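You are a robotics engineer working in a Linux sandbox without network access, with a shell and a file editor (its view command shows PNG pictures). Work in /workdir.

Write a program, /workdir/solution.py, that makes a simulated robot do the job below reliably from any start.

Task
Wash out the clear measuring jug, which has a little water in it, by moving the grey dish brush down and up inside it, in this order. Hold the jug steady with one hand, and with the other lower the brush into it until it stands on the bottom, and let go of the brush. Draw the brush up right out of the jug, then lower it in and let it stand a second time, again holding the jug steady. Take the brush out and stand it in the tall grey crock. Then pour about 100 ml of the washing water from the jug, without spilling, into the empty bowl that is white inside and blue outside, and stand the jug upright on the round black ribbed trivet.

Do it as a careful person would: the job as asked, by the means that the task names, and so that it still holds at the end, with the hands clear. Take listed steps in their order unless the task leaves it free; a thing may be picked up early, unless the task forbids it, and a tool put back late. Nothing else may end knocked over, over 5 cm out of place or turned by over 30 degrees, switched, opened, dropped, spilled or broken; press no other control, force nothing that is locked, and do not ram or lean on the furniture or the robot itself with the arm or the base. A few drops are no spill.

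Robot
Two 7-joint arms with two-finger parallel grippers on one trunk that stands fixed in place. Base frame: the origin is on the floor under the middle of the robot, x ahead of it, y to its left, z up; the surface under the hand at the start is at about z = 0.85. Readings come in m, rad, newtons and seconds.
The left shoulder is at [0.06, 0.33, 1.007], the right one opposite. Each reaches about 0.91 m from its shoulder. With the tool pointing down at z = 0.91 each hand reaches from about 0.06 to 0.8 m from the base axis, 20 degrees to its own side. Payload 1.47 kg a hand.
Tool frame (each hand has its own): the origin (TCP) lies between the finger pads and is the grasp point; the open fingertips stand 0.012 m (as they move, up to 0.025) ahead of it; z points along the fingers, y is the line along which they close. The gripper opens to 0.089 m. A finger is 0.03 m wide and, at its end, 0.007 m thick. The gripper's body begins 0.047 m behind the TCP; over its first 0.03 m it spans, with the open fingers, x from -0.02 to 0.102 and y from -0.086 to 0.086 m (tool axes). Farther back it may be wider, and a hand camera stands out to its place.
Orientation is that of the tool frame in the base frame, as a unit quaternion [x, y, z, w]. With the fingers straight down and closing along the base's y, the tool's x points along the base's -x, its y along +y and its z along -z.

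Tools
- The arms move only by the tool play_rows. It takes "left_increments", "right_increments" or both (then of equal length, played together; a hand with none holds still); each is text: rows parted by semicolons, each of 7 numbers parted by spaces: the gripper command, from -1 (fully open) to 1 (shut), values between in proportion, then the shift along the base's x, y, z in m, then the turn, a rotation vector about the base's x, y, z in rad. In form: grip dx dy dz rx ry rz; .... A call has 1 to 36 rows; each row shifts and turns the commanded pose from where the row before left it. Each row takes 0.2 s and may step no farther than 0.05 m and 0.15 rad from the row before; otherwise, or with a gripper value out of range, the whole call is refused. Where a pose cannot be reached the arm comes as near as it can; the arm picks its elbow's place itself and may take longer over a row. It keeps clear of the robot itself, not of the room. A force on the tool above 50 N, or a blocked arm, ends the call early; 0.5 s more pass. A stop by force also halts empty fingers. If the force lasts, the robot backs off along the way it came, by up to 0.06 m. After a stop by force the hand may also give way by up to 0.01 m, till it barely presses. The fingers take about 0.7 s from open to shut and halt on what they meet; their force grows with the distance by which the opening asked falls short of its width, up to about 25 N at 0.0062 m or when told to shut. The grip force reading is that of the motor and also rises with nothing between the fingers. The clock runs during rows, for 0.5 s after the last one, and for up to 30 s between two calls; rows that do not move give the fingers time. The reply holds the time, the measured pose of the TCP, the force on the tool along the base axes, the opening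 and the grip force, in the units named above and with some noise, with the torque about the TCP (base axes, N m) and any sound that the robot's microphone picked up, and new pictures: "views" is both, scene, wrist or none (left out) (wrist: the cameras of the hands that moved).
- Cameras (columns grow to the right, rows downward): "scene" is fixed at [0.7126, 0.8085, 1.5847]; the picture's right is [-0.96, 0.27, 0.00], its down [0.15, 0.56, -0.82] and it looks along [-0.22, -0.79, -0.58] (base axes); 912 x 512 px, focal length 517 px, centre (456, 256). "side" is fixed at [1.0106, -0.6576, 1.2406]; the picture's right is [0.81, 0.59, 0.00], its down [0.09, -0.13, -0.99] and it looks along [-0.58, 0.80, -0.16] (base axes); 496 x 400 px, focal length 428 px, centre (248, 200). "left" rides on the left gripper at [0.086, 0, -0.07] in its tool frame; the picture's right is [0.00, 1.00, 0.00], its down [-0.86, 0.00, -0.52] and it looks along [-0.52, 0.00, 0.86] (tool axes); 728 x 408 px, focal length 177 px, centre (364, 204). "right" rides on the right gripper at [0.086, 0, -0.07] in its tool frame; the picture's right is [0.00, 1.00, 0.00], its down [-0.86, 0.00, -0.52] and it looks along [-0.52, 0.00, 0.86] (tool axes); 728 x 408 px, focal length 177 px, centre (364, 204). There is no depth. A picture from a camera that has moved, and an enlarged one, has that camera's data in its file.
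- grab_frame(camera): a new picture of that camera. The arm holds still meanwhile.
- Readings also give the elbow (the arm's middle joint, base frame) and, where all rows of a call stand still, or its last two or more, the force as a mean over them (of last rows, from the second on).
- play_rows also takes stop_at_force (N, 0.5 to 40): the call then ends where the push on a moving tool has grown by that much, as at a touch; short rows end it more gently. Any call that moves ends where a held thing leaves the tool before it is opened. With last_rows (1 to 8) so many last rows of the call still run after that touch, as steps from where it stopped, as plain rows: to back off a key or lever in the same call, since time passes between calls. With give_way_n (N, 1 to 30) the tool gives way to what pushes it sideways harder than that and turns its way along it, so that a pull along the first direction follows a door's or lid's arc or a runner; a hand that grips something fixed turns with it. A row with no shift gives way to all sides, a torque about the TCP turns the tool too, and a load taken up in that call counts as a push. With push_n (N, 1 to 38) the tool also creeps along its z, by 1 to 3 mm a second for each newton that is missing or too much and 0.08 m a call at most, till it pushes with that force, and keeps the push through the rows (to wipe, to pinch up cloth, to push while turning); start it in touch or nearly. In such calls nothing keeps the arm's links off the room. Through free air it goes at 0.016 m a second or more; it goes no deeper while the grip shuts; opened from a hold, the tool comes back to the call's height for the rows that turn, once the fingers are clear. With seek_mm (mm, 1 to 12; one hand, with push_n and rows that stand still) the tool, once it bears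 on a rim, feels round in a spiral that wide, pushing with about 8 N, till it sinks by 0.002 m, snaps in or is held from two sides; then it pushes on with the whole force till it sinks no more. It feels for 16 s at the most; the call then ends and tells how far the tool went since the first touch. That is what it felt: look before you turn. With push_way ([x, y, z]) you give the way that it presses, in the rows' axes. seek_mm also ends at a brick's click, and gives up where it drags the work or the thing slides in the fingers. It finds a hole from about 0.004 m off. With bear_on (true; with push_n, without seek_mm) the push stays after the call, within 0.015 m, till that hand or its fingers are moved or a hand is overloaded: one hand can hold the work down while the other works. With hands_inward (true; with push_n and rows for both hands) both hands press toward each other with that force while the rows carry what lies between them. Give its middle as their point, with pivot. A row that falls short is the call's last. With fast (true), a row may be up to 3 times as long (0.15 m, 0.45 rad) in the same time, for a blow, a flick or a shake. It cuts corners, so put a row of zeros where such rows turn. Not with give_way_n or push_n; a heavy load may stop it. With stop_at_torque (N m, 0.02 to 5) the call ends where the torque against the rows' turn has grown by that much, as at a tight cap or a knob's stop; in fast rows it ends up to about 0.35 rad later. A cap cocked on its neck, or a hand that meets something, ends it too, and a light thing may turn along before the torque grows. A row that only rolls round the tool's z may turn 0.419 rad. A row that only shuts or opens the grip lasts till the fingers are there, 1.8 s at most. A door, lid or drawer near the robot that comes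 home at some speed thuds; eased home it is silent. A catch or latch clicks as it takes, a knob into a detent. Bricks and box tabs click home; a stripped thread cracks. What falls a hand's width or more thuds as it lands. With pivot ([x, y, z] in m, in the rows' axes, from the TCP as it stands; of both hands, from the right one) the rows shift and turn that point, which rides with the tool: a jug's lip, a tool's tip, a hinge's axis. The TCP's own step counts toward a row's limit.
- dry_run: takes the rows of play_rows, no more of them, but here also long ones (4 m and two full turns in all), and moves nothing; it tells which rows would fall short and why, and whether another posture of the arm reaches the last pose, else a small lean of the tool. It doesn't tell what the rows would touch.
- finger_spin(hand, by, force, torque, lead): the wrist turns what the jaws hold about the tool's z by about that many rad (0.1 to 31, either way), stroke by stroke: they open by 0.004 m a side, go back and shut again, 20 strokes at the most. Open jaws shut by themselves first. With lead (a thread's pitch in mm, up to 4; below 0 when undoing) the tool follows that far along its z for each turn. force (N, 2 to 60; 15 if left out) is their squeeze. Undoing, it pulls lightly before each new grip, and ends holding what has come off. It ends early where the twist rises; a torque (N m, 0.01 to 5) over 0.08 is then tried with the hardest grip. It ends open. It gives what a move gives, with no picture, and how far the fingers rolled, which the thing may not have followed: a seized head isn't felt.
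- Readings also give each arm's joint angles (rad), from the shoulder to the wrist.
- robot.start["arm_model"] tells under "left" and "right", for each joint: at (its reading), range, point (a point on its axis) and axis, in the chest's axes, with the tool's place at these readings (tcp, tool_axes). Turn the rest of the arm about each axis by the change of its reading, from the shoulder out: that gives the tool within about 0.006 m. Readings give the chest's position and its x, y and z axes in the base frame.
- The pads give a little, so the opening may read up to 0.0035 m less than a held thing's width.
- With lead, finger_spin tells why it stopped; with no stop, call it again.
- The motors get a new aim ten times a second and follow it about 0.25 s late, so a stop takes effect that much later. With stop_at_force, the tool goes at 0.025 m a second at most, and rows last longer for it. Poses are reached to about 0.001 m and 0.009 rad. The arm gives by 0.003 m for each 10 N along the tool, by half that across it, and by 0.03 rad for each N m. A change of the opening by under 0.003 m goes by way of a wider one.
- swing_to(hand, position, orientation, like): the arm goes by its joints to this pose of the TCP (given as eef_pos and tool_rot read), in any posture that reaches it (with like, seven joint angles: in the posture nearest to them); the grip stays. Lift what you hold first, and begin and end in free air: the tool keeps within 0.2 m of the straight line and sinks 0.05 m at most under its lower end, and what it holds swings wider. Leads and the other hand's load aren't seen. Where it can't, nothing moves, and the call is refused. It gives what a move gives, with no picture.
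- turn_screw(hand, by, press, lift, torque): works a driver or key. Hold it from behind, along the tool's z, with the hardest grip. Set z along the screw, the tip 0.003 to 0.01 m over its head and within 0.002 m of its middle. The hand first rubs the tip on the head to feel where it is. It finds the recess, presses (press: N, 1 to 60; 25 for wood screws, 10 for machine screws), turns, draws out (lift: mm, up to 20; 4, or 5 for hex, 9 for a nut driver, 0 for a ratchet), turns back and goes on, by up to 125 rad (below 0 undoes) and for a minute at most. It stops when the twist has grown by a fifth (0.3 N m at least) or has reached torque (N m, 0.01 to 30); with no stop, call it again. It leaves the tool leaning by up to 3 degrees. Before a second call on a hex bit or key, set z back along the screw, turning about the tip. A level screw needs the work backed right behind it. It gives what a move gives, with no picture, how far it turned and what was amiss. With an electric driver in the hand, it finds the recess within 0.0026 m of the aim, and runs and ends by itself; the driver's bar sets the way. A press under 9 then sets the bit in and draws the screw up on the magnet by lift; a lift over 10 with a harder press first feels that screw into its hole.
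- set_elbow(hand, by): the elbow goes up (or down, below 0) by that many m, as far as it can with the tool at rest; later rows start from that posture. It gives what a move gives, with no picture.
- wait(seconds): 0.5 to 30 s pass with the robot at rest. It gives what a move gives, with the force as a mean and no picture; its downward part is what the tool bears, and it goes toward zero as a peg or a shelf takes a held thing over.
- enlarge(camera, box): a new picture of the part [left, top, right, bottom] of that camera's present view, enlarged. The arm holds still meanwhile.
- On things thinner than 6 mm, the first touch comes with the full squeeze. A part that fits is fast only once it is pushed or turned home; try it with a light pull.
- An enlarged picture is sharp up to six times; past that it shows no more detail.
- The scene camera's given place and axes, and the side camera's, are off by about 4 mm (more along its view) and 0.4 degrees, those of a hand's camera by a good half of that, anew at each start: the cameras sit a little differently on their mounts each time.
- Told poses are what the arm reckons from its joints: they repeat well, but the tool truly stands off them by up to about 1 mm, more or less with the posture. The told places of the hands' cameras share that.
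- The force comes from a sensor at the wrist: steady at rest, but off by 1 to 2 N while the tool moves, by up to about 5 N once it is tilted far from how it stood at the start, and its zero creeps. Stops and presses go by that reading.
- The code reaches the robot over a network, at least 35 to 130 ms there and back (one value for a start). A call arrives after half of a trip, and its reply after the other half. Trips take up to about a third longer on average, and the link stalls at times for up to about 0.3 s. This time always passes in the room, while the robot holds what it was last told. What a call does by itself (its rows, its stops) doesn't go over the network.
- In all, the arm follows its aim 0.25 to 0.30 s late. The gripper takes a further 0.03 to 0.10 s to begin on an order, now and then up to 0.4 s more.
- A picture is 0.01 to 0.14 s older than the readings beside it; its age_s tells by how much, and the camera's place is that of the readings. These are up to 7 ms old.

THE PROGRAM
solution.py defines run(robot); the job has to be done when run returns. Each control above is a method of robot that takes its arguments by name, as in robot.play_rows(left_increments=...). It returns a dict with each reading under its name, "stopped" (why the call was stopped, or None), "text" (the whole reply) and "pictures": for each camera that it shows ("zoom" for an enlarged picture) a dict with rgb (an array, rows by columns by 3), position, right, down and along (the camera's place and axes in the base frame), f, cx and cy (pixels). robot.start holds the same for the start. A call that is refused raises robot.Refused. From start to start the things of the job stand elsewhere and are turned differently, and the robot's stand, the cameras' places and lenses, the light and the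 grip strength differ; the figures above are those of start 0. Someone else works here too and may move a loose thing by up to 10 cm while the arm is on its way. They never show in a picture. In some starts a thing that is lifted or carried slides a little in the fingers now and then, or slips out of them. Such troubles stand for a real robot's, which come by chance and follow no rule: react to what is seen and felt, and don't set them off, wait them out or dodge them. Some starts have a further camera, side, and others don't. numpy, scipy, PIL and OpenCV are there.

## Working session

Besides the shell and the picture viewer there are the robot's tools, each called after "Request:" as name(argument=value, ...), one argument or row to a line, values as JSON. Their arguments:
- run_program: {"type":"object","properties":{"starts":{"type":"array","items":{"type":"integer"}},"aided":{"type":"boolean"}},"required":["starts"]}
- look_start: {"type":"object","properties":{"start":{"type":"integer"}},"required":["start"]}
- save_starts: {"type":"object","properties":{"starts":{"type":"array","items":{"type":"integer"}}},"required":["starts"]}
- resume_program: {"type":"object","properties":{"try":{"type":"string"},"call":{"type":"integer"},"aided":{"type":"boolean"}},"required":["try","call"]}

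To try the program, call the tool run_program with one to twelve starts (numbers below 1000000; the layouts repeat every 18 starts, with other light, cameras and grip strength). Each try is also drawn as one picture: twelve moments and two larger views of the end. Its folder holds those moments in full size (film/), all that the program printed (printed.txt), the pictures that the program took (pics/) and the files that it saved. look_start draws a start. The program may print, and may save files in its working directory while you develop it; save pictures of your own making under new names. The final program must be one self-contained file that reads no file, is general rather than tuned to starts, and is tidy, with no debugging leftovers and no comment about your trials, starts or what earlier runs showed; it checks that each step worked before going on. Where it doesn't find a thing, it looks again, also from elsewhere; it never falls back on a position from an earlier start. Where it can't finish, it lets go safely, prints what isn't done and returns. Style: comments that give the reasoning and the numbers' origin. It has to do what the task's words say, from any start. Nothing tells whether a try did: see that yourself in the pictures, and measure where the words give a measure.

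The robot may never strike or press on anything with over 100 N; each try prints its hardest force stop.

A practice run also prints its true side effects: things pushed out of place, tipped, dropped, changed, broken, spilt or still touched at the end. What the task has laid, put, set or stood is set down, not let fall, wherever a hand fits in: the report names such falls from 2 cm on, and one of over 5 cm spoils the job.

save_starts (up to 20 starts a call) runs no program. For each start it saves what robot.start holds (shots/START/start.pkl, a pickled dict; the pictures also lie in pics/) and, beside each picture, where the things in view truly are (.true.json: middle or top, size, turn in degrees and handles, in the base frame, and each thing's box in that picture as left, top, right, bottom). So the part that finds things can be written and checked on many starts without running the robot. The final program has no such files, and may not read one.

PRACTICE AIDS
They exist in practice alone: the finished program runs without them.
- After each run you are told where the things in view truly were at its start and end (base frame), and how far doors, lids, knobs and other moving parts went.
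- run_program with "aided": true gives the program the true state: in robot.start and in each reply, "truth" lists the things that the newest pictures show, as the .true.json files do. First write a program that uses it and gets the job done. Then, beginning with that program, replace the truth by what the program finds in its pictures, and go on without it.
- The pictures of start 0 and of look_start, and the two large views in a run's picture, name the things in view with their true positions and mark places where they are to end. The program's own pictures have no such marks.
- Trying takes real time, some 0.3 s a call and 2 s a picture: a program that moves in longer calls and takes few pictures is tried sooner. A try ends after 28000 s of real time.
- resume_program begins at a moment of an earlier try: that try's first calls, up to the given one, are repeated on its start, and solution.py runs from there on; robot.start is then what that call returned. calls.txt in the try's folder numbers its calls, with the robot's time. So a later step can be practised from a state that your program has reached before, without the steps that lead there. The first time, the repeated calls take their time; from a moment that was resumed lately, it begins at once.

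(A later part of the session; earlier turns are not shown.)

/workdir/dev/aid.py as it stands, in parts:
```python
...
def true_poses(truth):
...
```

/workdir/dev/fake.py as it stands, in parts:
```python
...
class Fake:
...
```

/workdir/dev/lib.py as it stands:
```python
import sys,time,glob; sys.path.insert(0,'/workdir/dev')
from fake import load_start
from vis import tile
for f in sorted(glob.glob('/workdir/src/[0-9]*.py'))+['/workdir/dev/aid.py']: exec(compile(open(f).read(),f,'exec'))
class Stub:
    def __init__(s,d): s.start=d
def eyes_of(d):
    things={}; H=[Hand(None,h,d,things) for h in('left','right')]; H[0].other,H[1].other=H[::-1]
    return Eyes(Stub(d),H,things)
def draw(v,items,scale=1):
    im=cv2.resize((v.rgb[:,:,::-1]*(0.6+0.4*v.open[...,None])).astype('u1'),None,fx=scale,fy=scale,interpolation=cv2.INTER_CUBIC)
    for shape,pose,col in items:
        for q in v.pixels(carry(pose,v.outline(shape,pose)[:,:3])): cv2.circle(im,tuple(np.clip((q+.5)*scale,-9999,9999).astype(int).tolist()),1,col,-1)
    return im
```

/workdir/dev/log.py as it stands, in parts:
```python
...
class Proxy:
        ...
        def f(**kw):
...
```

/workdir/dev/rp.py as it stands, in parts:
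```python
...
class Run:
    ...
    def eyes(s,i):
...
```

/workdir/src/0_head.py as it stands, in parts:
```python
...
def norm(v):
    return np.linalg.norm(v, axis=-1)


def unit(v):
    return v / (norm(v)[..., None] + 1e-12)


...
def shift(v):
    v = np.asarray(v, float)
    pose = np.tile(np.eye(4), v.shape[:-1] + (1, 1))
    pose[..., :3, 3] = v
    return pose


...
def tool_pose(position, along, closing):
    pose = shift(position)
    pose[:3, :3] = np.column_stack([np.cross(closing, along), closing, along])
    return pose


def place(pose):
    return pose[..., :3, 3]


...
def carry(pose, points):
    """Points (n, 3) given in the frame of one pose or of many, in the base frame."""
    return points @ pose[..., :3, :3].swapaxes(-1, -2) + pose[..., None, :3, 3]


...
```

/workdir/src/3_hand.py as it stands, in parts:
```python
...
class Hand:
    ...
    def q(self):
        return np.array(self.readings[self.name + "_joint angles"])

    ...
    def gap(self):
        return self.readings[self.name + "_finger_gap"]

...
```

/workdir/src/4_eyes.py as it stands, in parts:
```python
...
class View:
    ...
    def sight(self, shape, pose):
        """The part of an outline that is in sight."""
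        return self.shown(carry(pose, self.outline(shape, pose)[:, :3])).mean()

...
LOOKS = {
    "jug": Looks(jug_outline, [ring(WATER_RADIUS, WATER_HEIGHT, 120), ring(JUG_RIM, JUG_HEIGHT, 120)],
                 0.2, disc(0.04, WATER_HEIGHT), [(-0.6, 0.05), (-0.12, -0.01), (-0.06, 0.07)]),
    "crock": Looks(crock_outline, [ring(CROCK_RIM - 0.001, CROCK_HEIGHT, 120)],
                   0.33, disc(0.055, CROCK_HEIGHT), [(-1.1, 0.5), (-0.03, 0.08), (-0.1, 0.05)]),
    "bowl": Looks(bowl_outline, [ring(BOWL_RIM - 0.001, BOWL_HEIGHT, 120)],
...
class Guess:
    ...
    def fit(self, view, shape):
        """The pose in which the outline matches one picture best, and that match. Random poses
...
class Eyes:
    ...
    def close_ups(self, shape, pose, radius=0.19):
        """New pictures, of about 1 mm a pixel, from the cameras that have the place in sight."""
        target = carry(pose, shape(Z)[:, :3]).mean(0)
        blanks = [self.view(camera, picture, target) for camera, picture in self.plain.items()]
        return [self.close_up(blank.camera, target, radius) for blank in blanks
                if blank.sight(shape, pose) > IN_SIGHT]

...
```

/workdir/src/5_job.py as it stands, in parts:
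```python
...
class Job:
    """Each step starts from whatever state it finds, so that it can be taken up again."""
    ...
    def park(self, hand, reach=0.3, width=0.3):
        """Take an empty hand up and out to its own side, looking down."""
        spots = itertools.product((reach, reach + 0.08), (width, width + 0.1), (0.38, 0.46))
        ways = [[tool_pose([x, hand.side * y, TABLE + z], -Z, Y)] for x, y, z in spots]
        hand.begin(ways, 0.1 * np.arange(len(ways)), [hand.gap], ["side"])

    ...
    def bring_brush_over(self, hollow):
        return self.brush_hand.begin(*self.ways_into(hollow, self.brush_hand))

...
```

View /workdir/view/z.png

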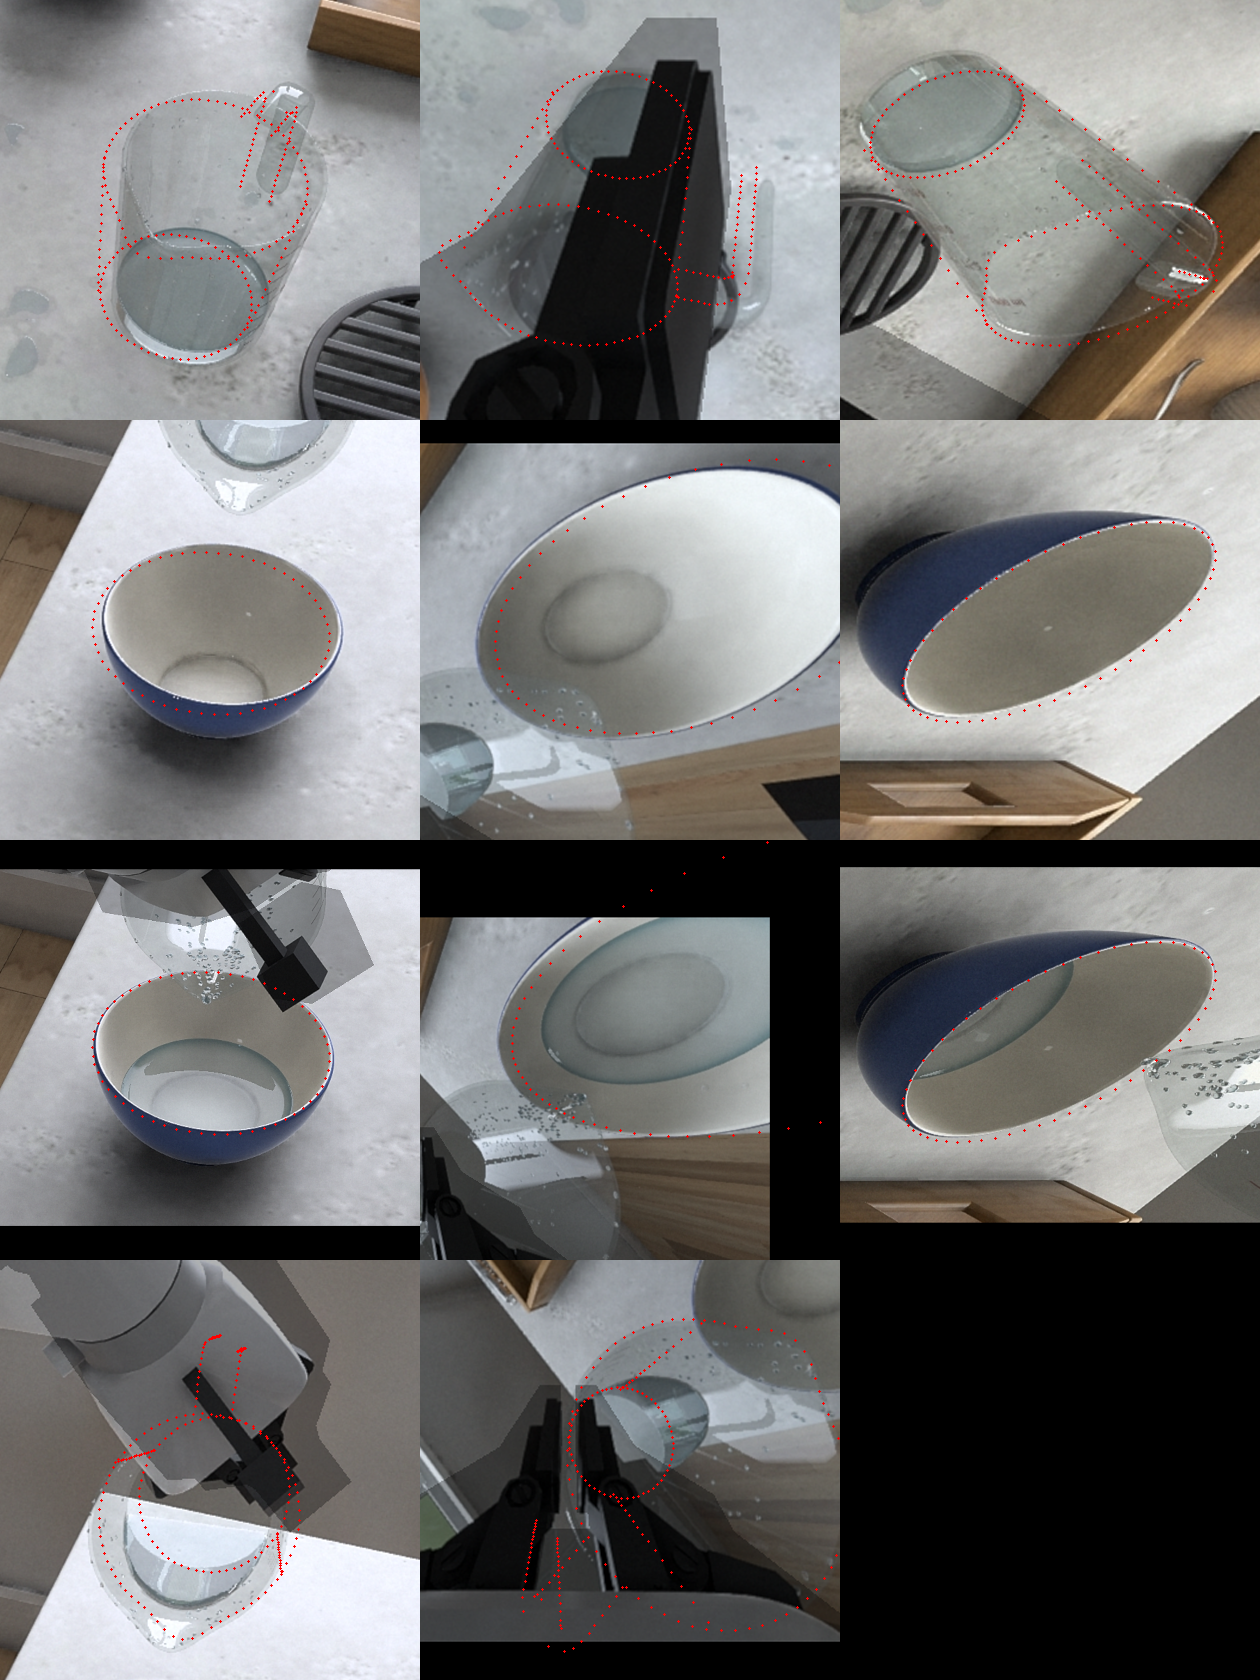

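```bash
cd /workdir/dev; export OMP_NUM_THREADS=1; cat > t2.py <<'E'
from rp import *
R=Run(sys.argv[1])
for i,r in enumerate(R.rec):
    if r['name'] not in('locate','water_in_bowl'): continue
    n=r['args'][0] if r['args'] else 'bowl'; e,r=R.eyes(i); e.mounts=R.rec[0]['mounts']; T=true_poses([t for t in r['truth'] if n in t['name']][:1])[n]; sh=LOOKS[n].shape
    line=f'{i} {n}'
    for v in e.close_ups(sh,T):
        c=carry(T,sh(Z)[:,:3]).mean(0); ray=unit(c-v.eye); F=tool_pose(c,ray,unit(np.cross(ray,v.axes[:,0])))
        # shift in ray frame
        class G(Guess):
            def poses(s,d): return shift((d*s.doubt[:3])@F[:3,:3].T)@T
        p,sc=G(T,[.006,.006,.008,0,0,0]).fit(v,sh); d=(place(p)-place(T))@F[:3,:3]; l=(c-v.eye)@v.axes
        line+=f' | {v.camera} uv({l[0]/l[2]:.1f},{l[1]/l[2]:.1f}) d{norm(l):.2f} s{sc/v.sight(sh,p):.2f} {np.round(d*1000).astype(int)}'
    print(line)
E
(python3 t2.py 008_start3 > /tmp/a.txt 2>&1 & python3 t2.py 008_start16 > /tmp/b.txt 2>&1; wait); cat /tmp/a.txt /tmp/b.txt; grep -v "play_rows\|wait" ../runs/008_start16/log.txt | sed 's/_run>//; s/gaps.*//' | cut -c1-110 | head -40
```

```text
1 brush | scene uv(-0.1,0.2) d1.01 s0.40 [ 3  4 12] | left uv(-0.5,-0.2) d0.62 s0.48 [-3 -1 -1] | right uv(-0.0,-0.2) d0.51 s0.43 [ 0 -5 13]
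2 brush | scene uv(-0.1,0.2) d1.01 s0.39 [ 2  5 -1] | left uv(-1.0,-0.1) d0.65 s0.53 [ 1 -3 19] | right uv(0.0,0.1) d0.23 s0.42 [ 1 -4  9]
3 brush | scene uv(-0.1,0.2) d1.03 s0.43 [ 3  4 12] | left uv(-0.9,-0.2) d0.61 s0.42 [-5 -1  1] | right uv(0.5,-0.2) d0.51 s0.41 [-3 -7  4]
4 brush | scene uv(-0.1,0.2) d1.03 s0.40 [ 3  4 11] | left uv(-1.0,-0.2) d0.64 s0.45 [ 1 -4 14] | right uv(0.0,0.1) d0.23 s0.42 [ 1 -4  9]
5 jug | scene uv(0.1,-0.0) d1.06 s0.54 [ 4  5 -5]
6 jug | scene uv(0.1,-0.0) d1.06 s0.48 [ 4  5 -5] | left uv(-0.0,-0.3) d0.22 s0.40 [  0  -2 -12]
12 crock | scene uv(0.1,0.3) d0.86 s0.59 [ 2  7 -2] | right uv(1.8,-0.3) d0.28 s0.50 [-6 -2 -7]
14 crock | scene uv(0.1,0.3) d0.86 s0.56 [  3   2 -15]
16 crock | scene uv(0.1,0.3) d0.86 s0.58 [1 7 1]
18 jug | scene uv(0.1,-0.0) d1.06 s0.49 [ 4  5 -6] | left uv(0.0,-0.3) d0.22 s0.39 [  0  -2 -12] | right uv(0.9,0.2) d0.67 s0.45 [ -4 -12  -1]
19 jug | scene uv(0.1,-0.0) d1.06 s0.54 [ 4  6 -2] | left uv(0.1,0.0) d0.23 s0.45 [  3   0 -11] | right uv(0.9,0.2) d0.67 s0.43 [-4 -9 -1]
20 jug | scene uv(0.2,-0.0) d1.08 s0.52 [ 4  5 -7] | right uv(0.9,0.3) d0.73 s0.43 [ -3 -11  -4]
21 jug | scene uv(0.2,-0.0) d1.08 s0.52 [ 4  5 -8] | left uv(0.1,0.1) d0.22 s0.41 [  3   1 -10] | right uv(0.9,0.3) d0.73 s0.40 [ -3 -11  -5]
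22 jug | scene uv(0.2,-0.0) d1.08 s0.50 [ 4  5 -8] | left uv(0.2,0.1) d0.22 s0.38 [  1   3 -14] | right uv(0.9,0.3) d0.73 s0.41 [ -3 -11  -4]
23 bowl | scene uv(0.1,-0.2) d1.30 s0.88 [4 5 0] | left uv(0.3,0.1) d0.36 s0.73 [  5   1 -14] | right uv(1.7,0.0) d0.89 s0.82 [ -5 -11   7]
25 bowl | scene uv(0.1,-0.2) d1.30 s0.88 [ 4  5 -3] | left uv(1.0,-0.3) d0.23 s0.83 [ 8 -2 -9] | right uv(1.7,0.0) d0.89 s0.82 [ -5 -10  10]
27 bowl | scene uv(0.1,-0.2) d1.30 s0.86 [4 5 0] | left uv(1.0,-0.3) d0.19 s0.79 [ 8 -2 -9] | right uv(1.7,0.0) d0.89 s0.80 [ -5 -10   9]
28 bowl | scene uv(0.1,-0.2) d1.30 s0.86 [4 5 0] | left uv(1.0,-0.3) d0.18 s0.78 [ 7 -2 -9] | right uv(1.7,0.0) d0.89 s0.81 [ -5 -10   9]
29 bowl | scene uv(0.1,-0.2) d1.30 s0.86 [4 5 0] | left uv(1.0,-0.3) d0.18 s0.75 [  8  -2 -10] | right uv(1.7,0.0) d0.89 s0.82 [ -5 -10   8]
30 bowl | scene uv(0.1,-0.2) d1.30 s0.83 [4 5 0] | left uv(1.0,-0.3) d0.18 s0.73 [ 7  0 -7] | right uv(1.7,0.0) d0.89 s0.81 [ -5 -10   8]
32 trivet | scene uv(0.3,0.1) d1.12 s0.59 [ 5  4 -4] | left uv(0.2,0.1) d0.35 s0.65 [  4   2 -13] | right uv(0.7,0.4) d0.84 s0.66 [  1 -13  13]
/workdir/dev/t2.py:13: RuntimeWarning: invalid value encountered in scalar divide
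  line+=f' | {v.camera} uv({l[0]/l[2]:.1f},{l[1]/l[2]:.1f}) d{norm(l):.2f} s{sc/v.sight(sh,p):.2f} {np.round(d*1000).astype(int)}'
1 brush | scene uv(-0.1,-0.1) d1.21 s0.58 [ -4 -12  -5] | left uv(-0.7,-0.3) d0.56 s0.54 [-3  2 -7] | right uv(0.0,-0.4) d0.41 s0.34 [ 2 -1  0]
2 brush | scene uv(-0.1,-0.1) d1.21 s0.59 [ -4 -12  -4] | left uv(-0.7,-0.3) d0.56 s0.54 [-3  2 -7] | right uv(-0.0,0.1) d0.23 s0.34 [ 0  0 -1]
3 jug | scene uv(-0.1,0.1) d1.00 s0.53 [ -4 -11  -5] | left uv(-0.3,0.2) d0.54 s0.44 [-3  1 -8]
4 jug | scene uv(-0.1,0.1) d1.00 s0.53 [ -4 -11  -5] | left uv(-0.2,-0.2) d0.22 s0.42 [-2  2 -5]
10 crock | scene uv(-0.2,-0.1) d1.05 s0.59 [ -4 -13   2] | left uv(-1.9,0.2) d0.25 s0.41 [-2  4 -5] | right uv(0.9,0.6) d0.24 s0.61 [ 3 -1 -4]
12 crock | scene uv(-0.2,-0.1) d1.05 s0.58 [ -4 -14  -2] | left uv(-1.9,0.2) d0.25 s0.36 [-8 -7 13]
14 crock | scene uv(-0.2,-0.1) d1.05 s0.62 [ -4 -14   1] | left uv(-1.9,0.2) d0.25 s0.42 [-2  4 -8]
16 jug | scene uv(-0.1,0.1) d1.00 s0.51 [ -4 -11  -7] | right uv(0.7,0.3) d0.63 s0.41 [ 1 -2 -4]
17 jug | scene uv(-0.1,0.1) d1.00 s0.49 [ -4 -11  -6] | left uv(0.2,-0.1) d0.23 s0.40 [1 3 1] | right uv(0.7,0.3) d0.63 s0.40 [ 0 -1 -4]
18 bowl | scene uv(0.2,0.0) d1.06 s0.73 [ -4 -11  -6] | left uv(0.3,0.2) d0.36 s0.76 [1 4 5] | right uv(1.6,-0.3) d0.72 s0.85 [ 0 -2 -2]
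20 bowl | scene uv(0.2,0.0) d1.06 s0.88 [ -4 -11  -6] | left uv(1.0,0.8) d0.26 snan [0 0 0] | right uv(1.6,-0.3) d0.72 s0.84 [0 0 0]
22 bowl | scene uv(0.2,0.0) d1.06 s0.81 [ -4 -11  -6] | right uv(1.6,-0.3) d0.72 s0.86 [0 1 5]
23 bowl | scene uv(0.2,0.0) d1.06 s0.83 [ -4 -11  -6] | right uv(1.6,-0.3) d0.72 s0.86 [0 0 1]
24 bowl | scene uv(0.2,0.0) d1.06 s0.83 [ -4 -11  -6] | right uv(1.6,-0.3) d0.72 snan [0 0 0]
26 trivet | scene uv(-0.0,0.4) d0.96 s0.70 [ -5 -11 -14] | left uv(0.2,-0.1) d0.35 s0.65 [-1  4 -6] | right uv(0.9,0.3) d0.91 s0.68 [-1  3  2]
   look 0 survey [['crock', 'bowl', 'trivet', 'jug', 'brush']] ['scene', 'left', 'right'] 7.5s None
   look 1 locate ['brush'] ['scene', 'left', 'right'] 1.3s None
12.7 swing_to wash>take_brush>reach_lying_brush>approach>begin>begin>travel 
14.7 swing_to wash>take_brush>reach_lying_brush>approach>begin>begin>travel 
16.7 swing_to wash>take_brush>reach_lying_brush>approach>begin>begin>travel 
   look 2 locate ['brush'] ['scene', 'left', 'right'] 1.2s None
   look 3 locate ['jug'] ['scene', 'left'] 1.1s None
27.8 swing_to wash>steady_jug>close_in_on_jug>approach>begin>begin>travel 
   look 4 locate ['jug'] ['scene', 'left'] 0.6s None
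36.7 swing_to wash>stand_brush>bring_brush_over>begin>travel 
38.2 swing_to wash>stand_brush>bring_brush_over>begin>travel 
41.1 swing_to wash>stand_brush>bring_brush_over>begin>travel 
   look 5 check ['brush_outline'] ['scene', 'right'] 0.4s pose
43.0 swing_to wash>stand_brush>bring_brush_over>begin>travel 
   look 6 standing_brush ['jug'] ['scene', 'left', 'right'] 0.5s pose
   look 7 standing_brush ['jug'] ['scene', 'left', 'right'] 0.5s pose
   look 8 check ['brush_outline'] ['scene', 'right'] 0.4s pose
   look 9 standing_brush ['jug'] ['scene', 'left', 'right'] 0.5s pose
   look 10 locate ['crock'] ['scene', 'left', 'right'] 0.4s None
   look 11 standing_brush ['jug'] ['scene', 'left', 'right'] 0.5s pose
89.4 swing_to put_brush_away>stand_brush>bring_brush_over>begin>travel 
   look 12 locate ['crock'] ['scene', 'left'] 0.3s None
   look 13 check ['brush_outline'] ['scene', 'right'] 0.4s pose
   look 14 locate ['crock'] ['scene', 'left'] 0.3s None
   look 15 standing_brush ['crock'] ['scene', 'left', 'right'] 0.4s pose
107.8 swing_to pour>park>begin>travel 
109.7 swing_to pour>park>begin>travel 
114.5 swing_to recover>park>begin>travel 
   look 16 locate ['jug'] ['scene', 'right'] 1.1s None
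120.3 swing_to take_jug>close_in_on_jug>approach>begin>begin>travel 
   look 17 locate ['jug'] ['scene', 'left', 'right'] 1.8s None
   look 18 locate ['bowl'] ['scene', 'left', 'right'] 0.3s None
   look 19 check ['jug_outline'] ['scene', 'left'] 0.5s pose
   look 20 locate ['bowl'] ['scene', 'right'] 0.3s None
   look 21 check ['drained_jug_outline'] ['scene', 'left'] 0.5s pose
   look 22 water_in_bowl [] ['scene', 'right'] 0.3s 50.39058464486386
   look 23 water_in_bowl [] ['scene', 'right'] 0.3s 85.76936140203459
   look 24 water_in_bowl [] ['scene'] 0.1s 97.14663003698116
   look 25 check ['drained_jug_outline'] ['scene', 'left'] 0.4s pose
   look 26 locate ['trivet'] ['scene', 'left', 'right'] 0.3s None
```

```bash
cd /workdir/dev; export OMP_NUM_THREADS=1; cat > t3.py <<'E'
from rp import *
from fake import Fake
R=Run('008_start16')
def job_at(i):
    r=R.rec[i]; d=dict(r['readings'],pictures=R.D['plain']); f=Fake(vars(lib),d); j=Job(f); j.things.update(r['after'])
    for h in j.hands: h.load,h.hold=r['loads'][h.name]; f.gap[h.name]=h.gap
    sw=f.swing_to
    def s2(hand,position,orientation,like): print('  swing',np.round(f.q[hand],2),'->',np.round(like,2),np.round(position,2)); return sw(hand,position,orientation,like)
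    f.swing_to=s2; return j
j=job_at(15); j.park(j.hands[1])
j=job_at(4); j.bring_brush_over('jug')
for i in(1,2,4,5,6,12,15,16): print(i,np.round(R.rec[i]['readings']['right_joint angles'],2))
E
python3 t3.py; grep -n "swing\|refus" ../runs/008_start16/calls.txt | head -20;  sed -n 12,24p ../runs/008_start16/log.txt | cut -c1-150
```

```text
  swing [-0.26  0.01  0.69  1.74 -0.26  1.03  0.72] -> [-0.56 -0.29  0.73  1.58 -0.02  1.23  1.27] [ 0.55 -0.21  1.27]
  swing [-0.56 -0.29  0.73  1.58 -0.02  1.23  1.27] -> [-1.6  -1.03  0.49  1.71  0.58  2.32  2.24] [ 0.3  -0.3   1.23]
  swing [ 2.    0.44 -1.97  2.09 -2.54 -1.25 -1.57] -> [ 1.49  0.4  -1.71  1.75 -2.59 -1.43 -1.59] [ 0.41 -0.24  1.07]
  swing [ 1.49  0.4  -1.71  1.75 -2.59 -1.43 -1.59] -> [ 1.62 -0.69 -1.52  1.96 -1.29 -0.57 -0.06] [ 0.62 -0.28  1.32]
  swing [ 1.62 -0.69 -1.52  1.96 -1.29 -0.57 -0.06] -> [ 2.18 -0.82 -1.39  1.99 -0.96 -0.04  0.16] [0.56 0.03 1.26]
1 [ 1.   -0.27 -0.32  1.62 -0.09  1.78 -2.47]
2 [ 1.99  0.43 -1.95  2.14 -2.52 -1.19 -1.58]
4 [ 2.    0.44 -1.97  2.09 -2.54 -1.25 -1.57]
5 [ 0.06 -0.12  0.63  2.15  0.42 -0.38 -0.3 ]
6 [-0.57  0.06  1.06  2.3  -0.33 -0.31  0.52]
12 [-0.25 -0.29  0.71  1.76 -0.5   0.93  0.93]
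15 [-0.26  0.01  0.69  1.74 -0.26  1.03  0.72]
16 [-1.16 -0.85  0.49  1.75  0.43  2.13  2.56]
8:8 12.7 s swing_to
9:9 14.7 s swing_to
10:10 16.7 s swing_to
19:19 27.8 s swing_to
25:25 36.7 s swing_to
26:26 38.2 s swing_to
27:27 41.1 s swing_to
30:30 43.0 s swing_to
70:70 89.4 s swing_to
89:89 107.8 s swing_to
90:90 109.7 s swing_to
93:93 114.5 s swing_to
96:96 120.3 s swing_to
137:137 175.2 s swing_to
27.8 swing_to wash>steady_jug>close_in_on_jug>approach>begin>begin>travel gaps 0.0888 0.0248 F [0.4, 0.5, 1.1] [-0.1, 0.0, -0.5]  
   look 4 locate ['jug'] ['scene', 'left'] 0.6s None
30.0 play_rows wash>steady_jug>close_in_on_jug>set_gap gaps 0.0397 0.0248 F [0.1, 0.3, 1.3] [-0.1, 0.3, -0.7]  
32.4 play_rows wash>steady_jug>close_in_on_jug>move gaps 0.0397 0.0248 F [0.2, 0.0, 1.3] [0.2, -0.1, -0.9]  
33.8 play_rows wash>steady_jug>grip>set_gap gaps 0.008 0.0248 F [0.8, 0.9, 1.1] [0.2, 0.1, -0.7]  
36.7 swing_to wash>stand_brush>bring_brush_over>begin>travel gaps 0.008 0.0248 F [0.6, 0.6, 1.1] [0.3, 0.2, 0.0]  
38.2 swing_to wash>stand_brush>bring_brush_over>begin>travel gaps 0.008 0.0248 F [1.3, 1.2, 1.6] [0.3, 0.2, 0.1]  
41.1 swing_to wash>stand_brush>bring_brush_over>begin>travel gaps 0.008 0.0248 F [1.0, 0.0, 1.2] [0.4, -0.1, 0.0]  
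   look 5 check ['brush_outline'] ['scene', 'right'] 0.4s pose
43.0 swing_to wash>stand_brush>bring_brush_over>begin>travel gaps 0.008 0.0248 F [1.1, 0.1, 1.4] [0.6, -0.3, 0.1]  
44.8 play_rows wash>stand_brush>move gaps 0.008 0.0248 F [0.8, 0.0, 1.1] [0.4, 0.0, 0.0]  
47.8 play_rows wash>stand_brush>move gaps 0.008 0.0248 F [-0.4, 0.1, 0.9] [1.9, 0.0, 0.6]  
50.0 play_rows wash>stand_brush>touch_down>move gaps 0.008 0.0248 F [0.7, -0.8, 0.9] [1.2, 0.1, 1.1] stopped in row 8 (right hand): the force on the t
```

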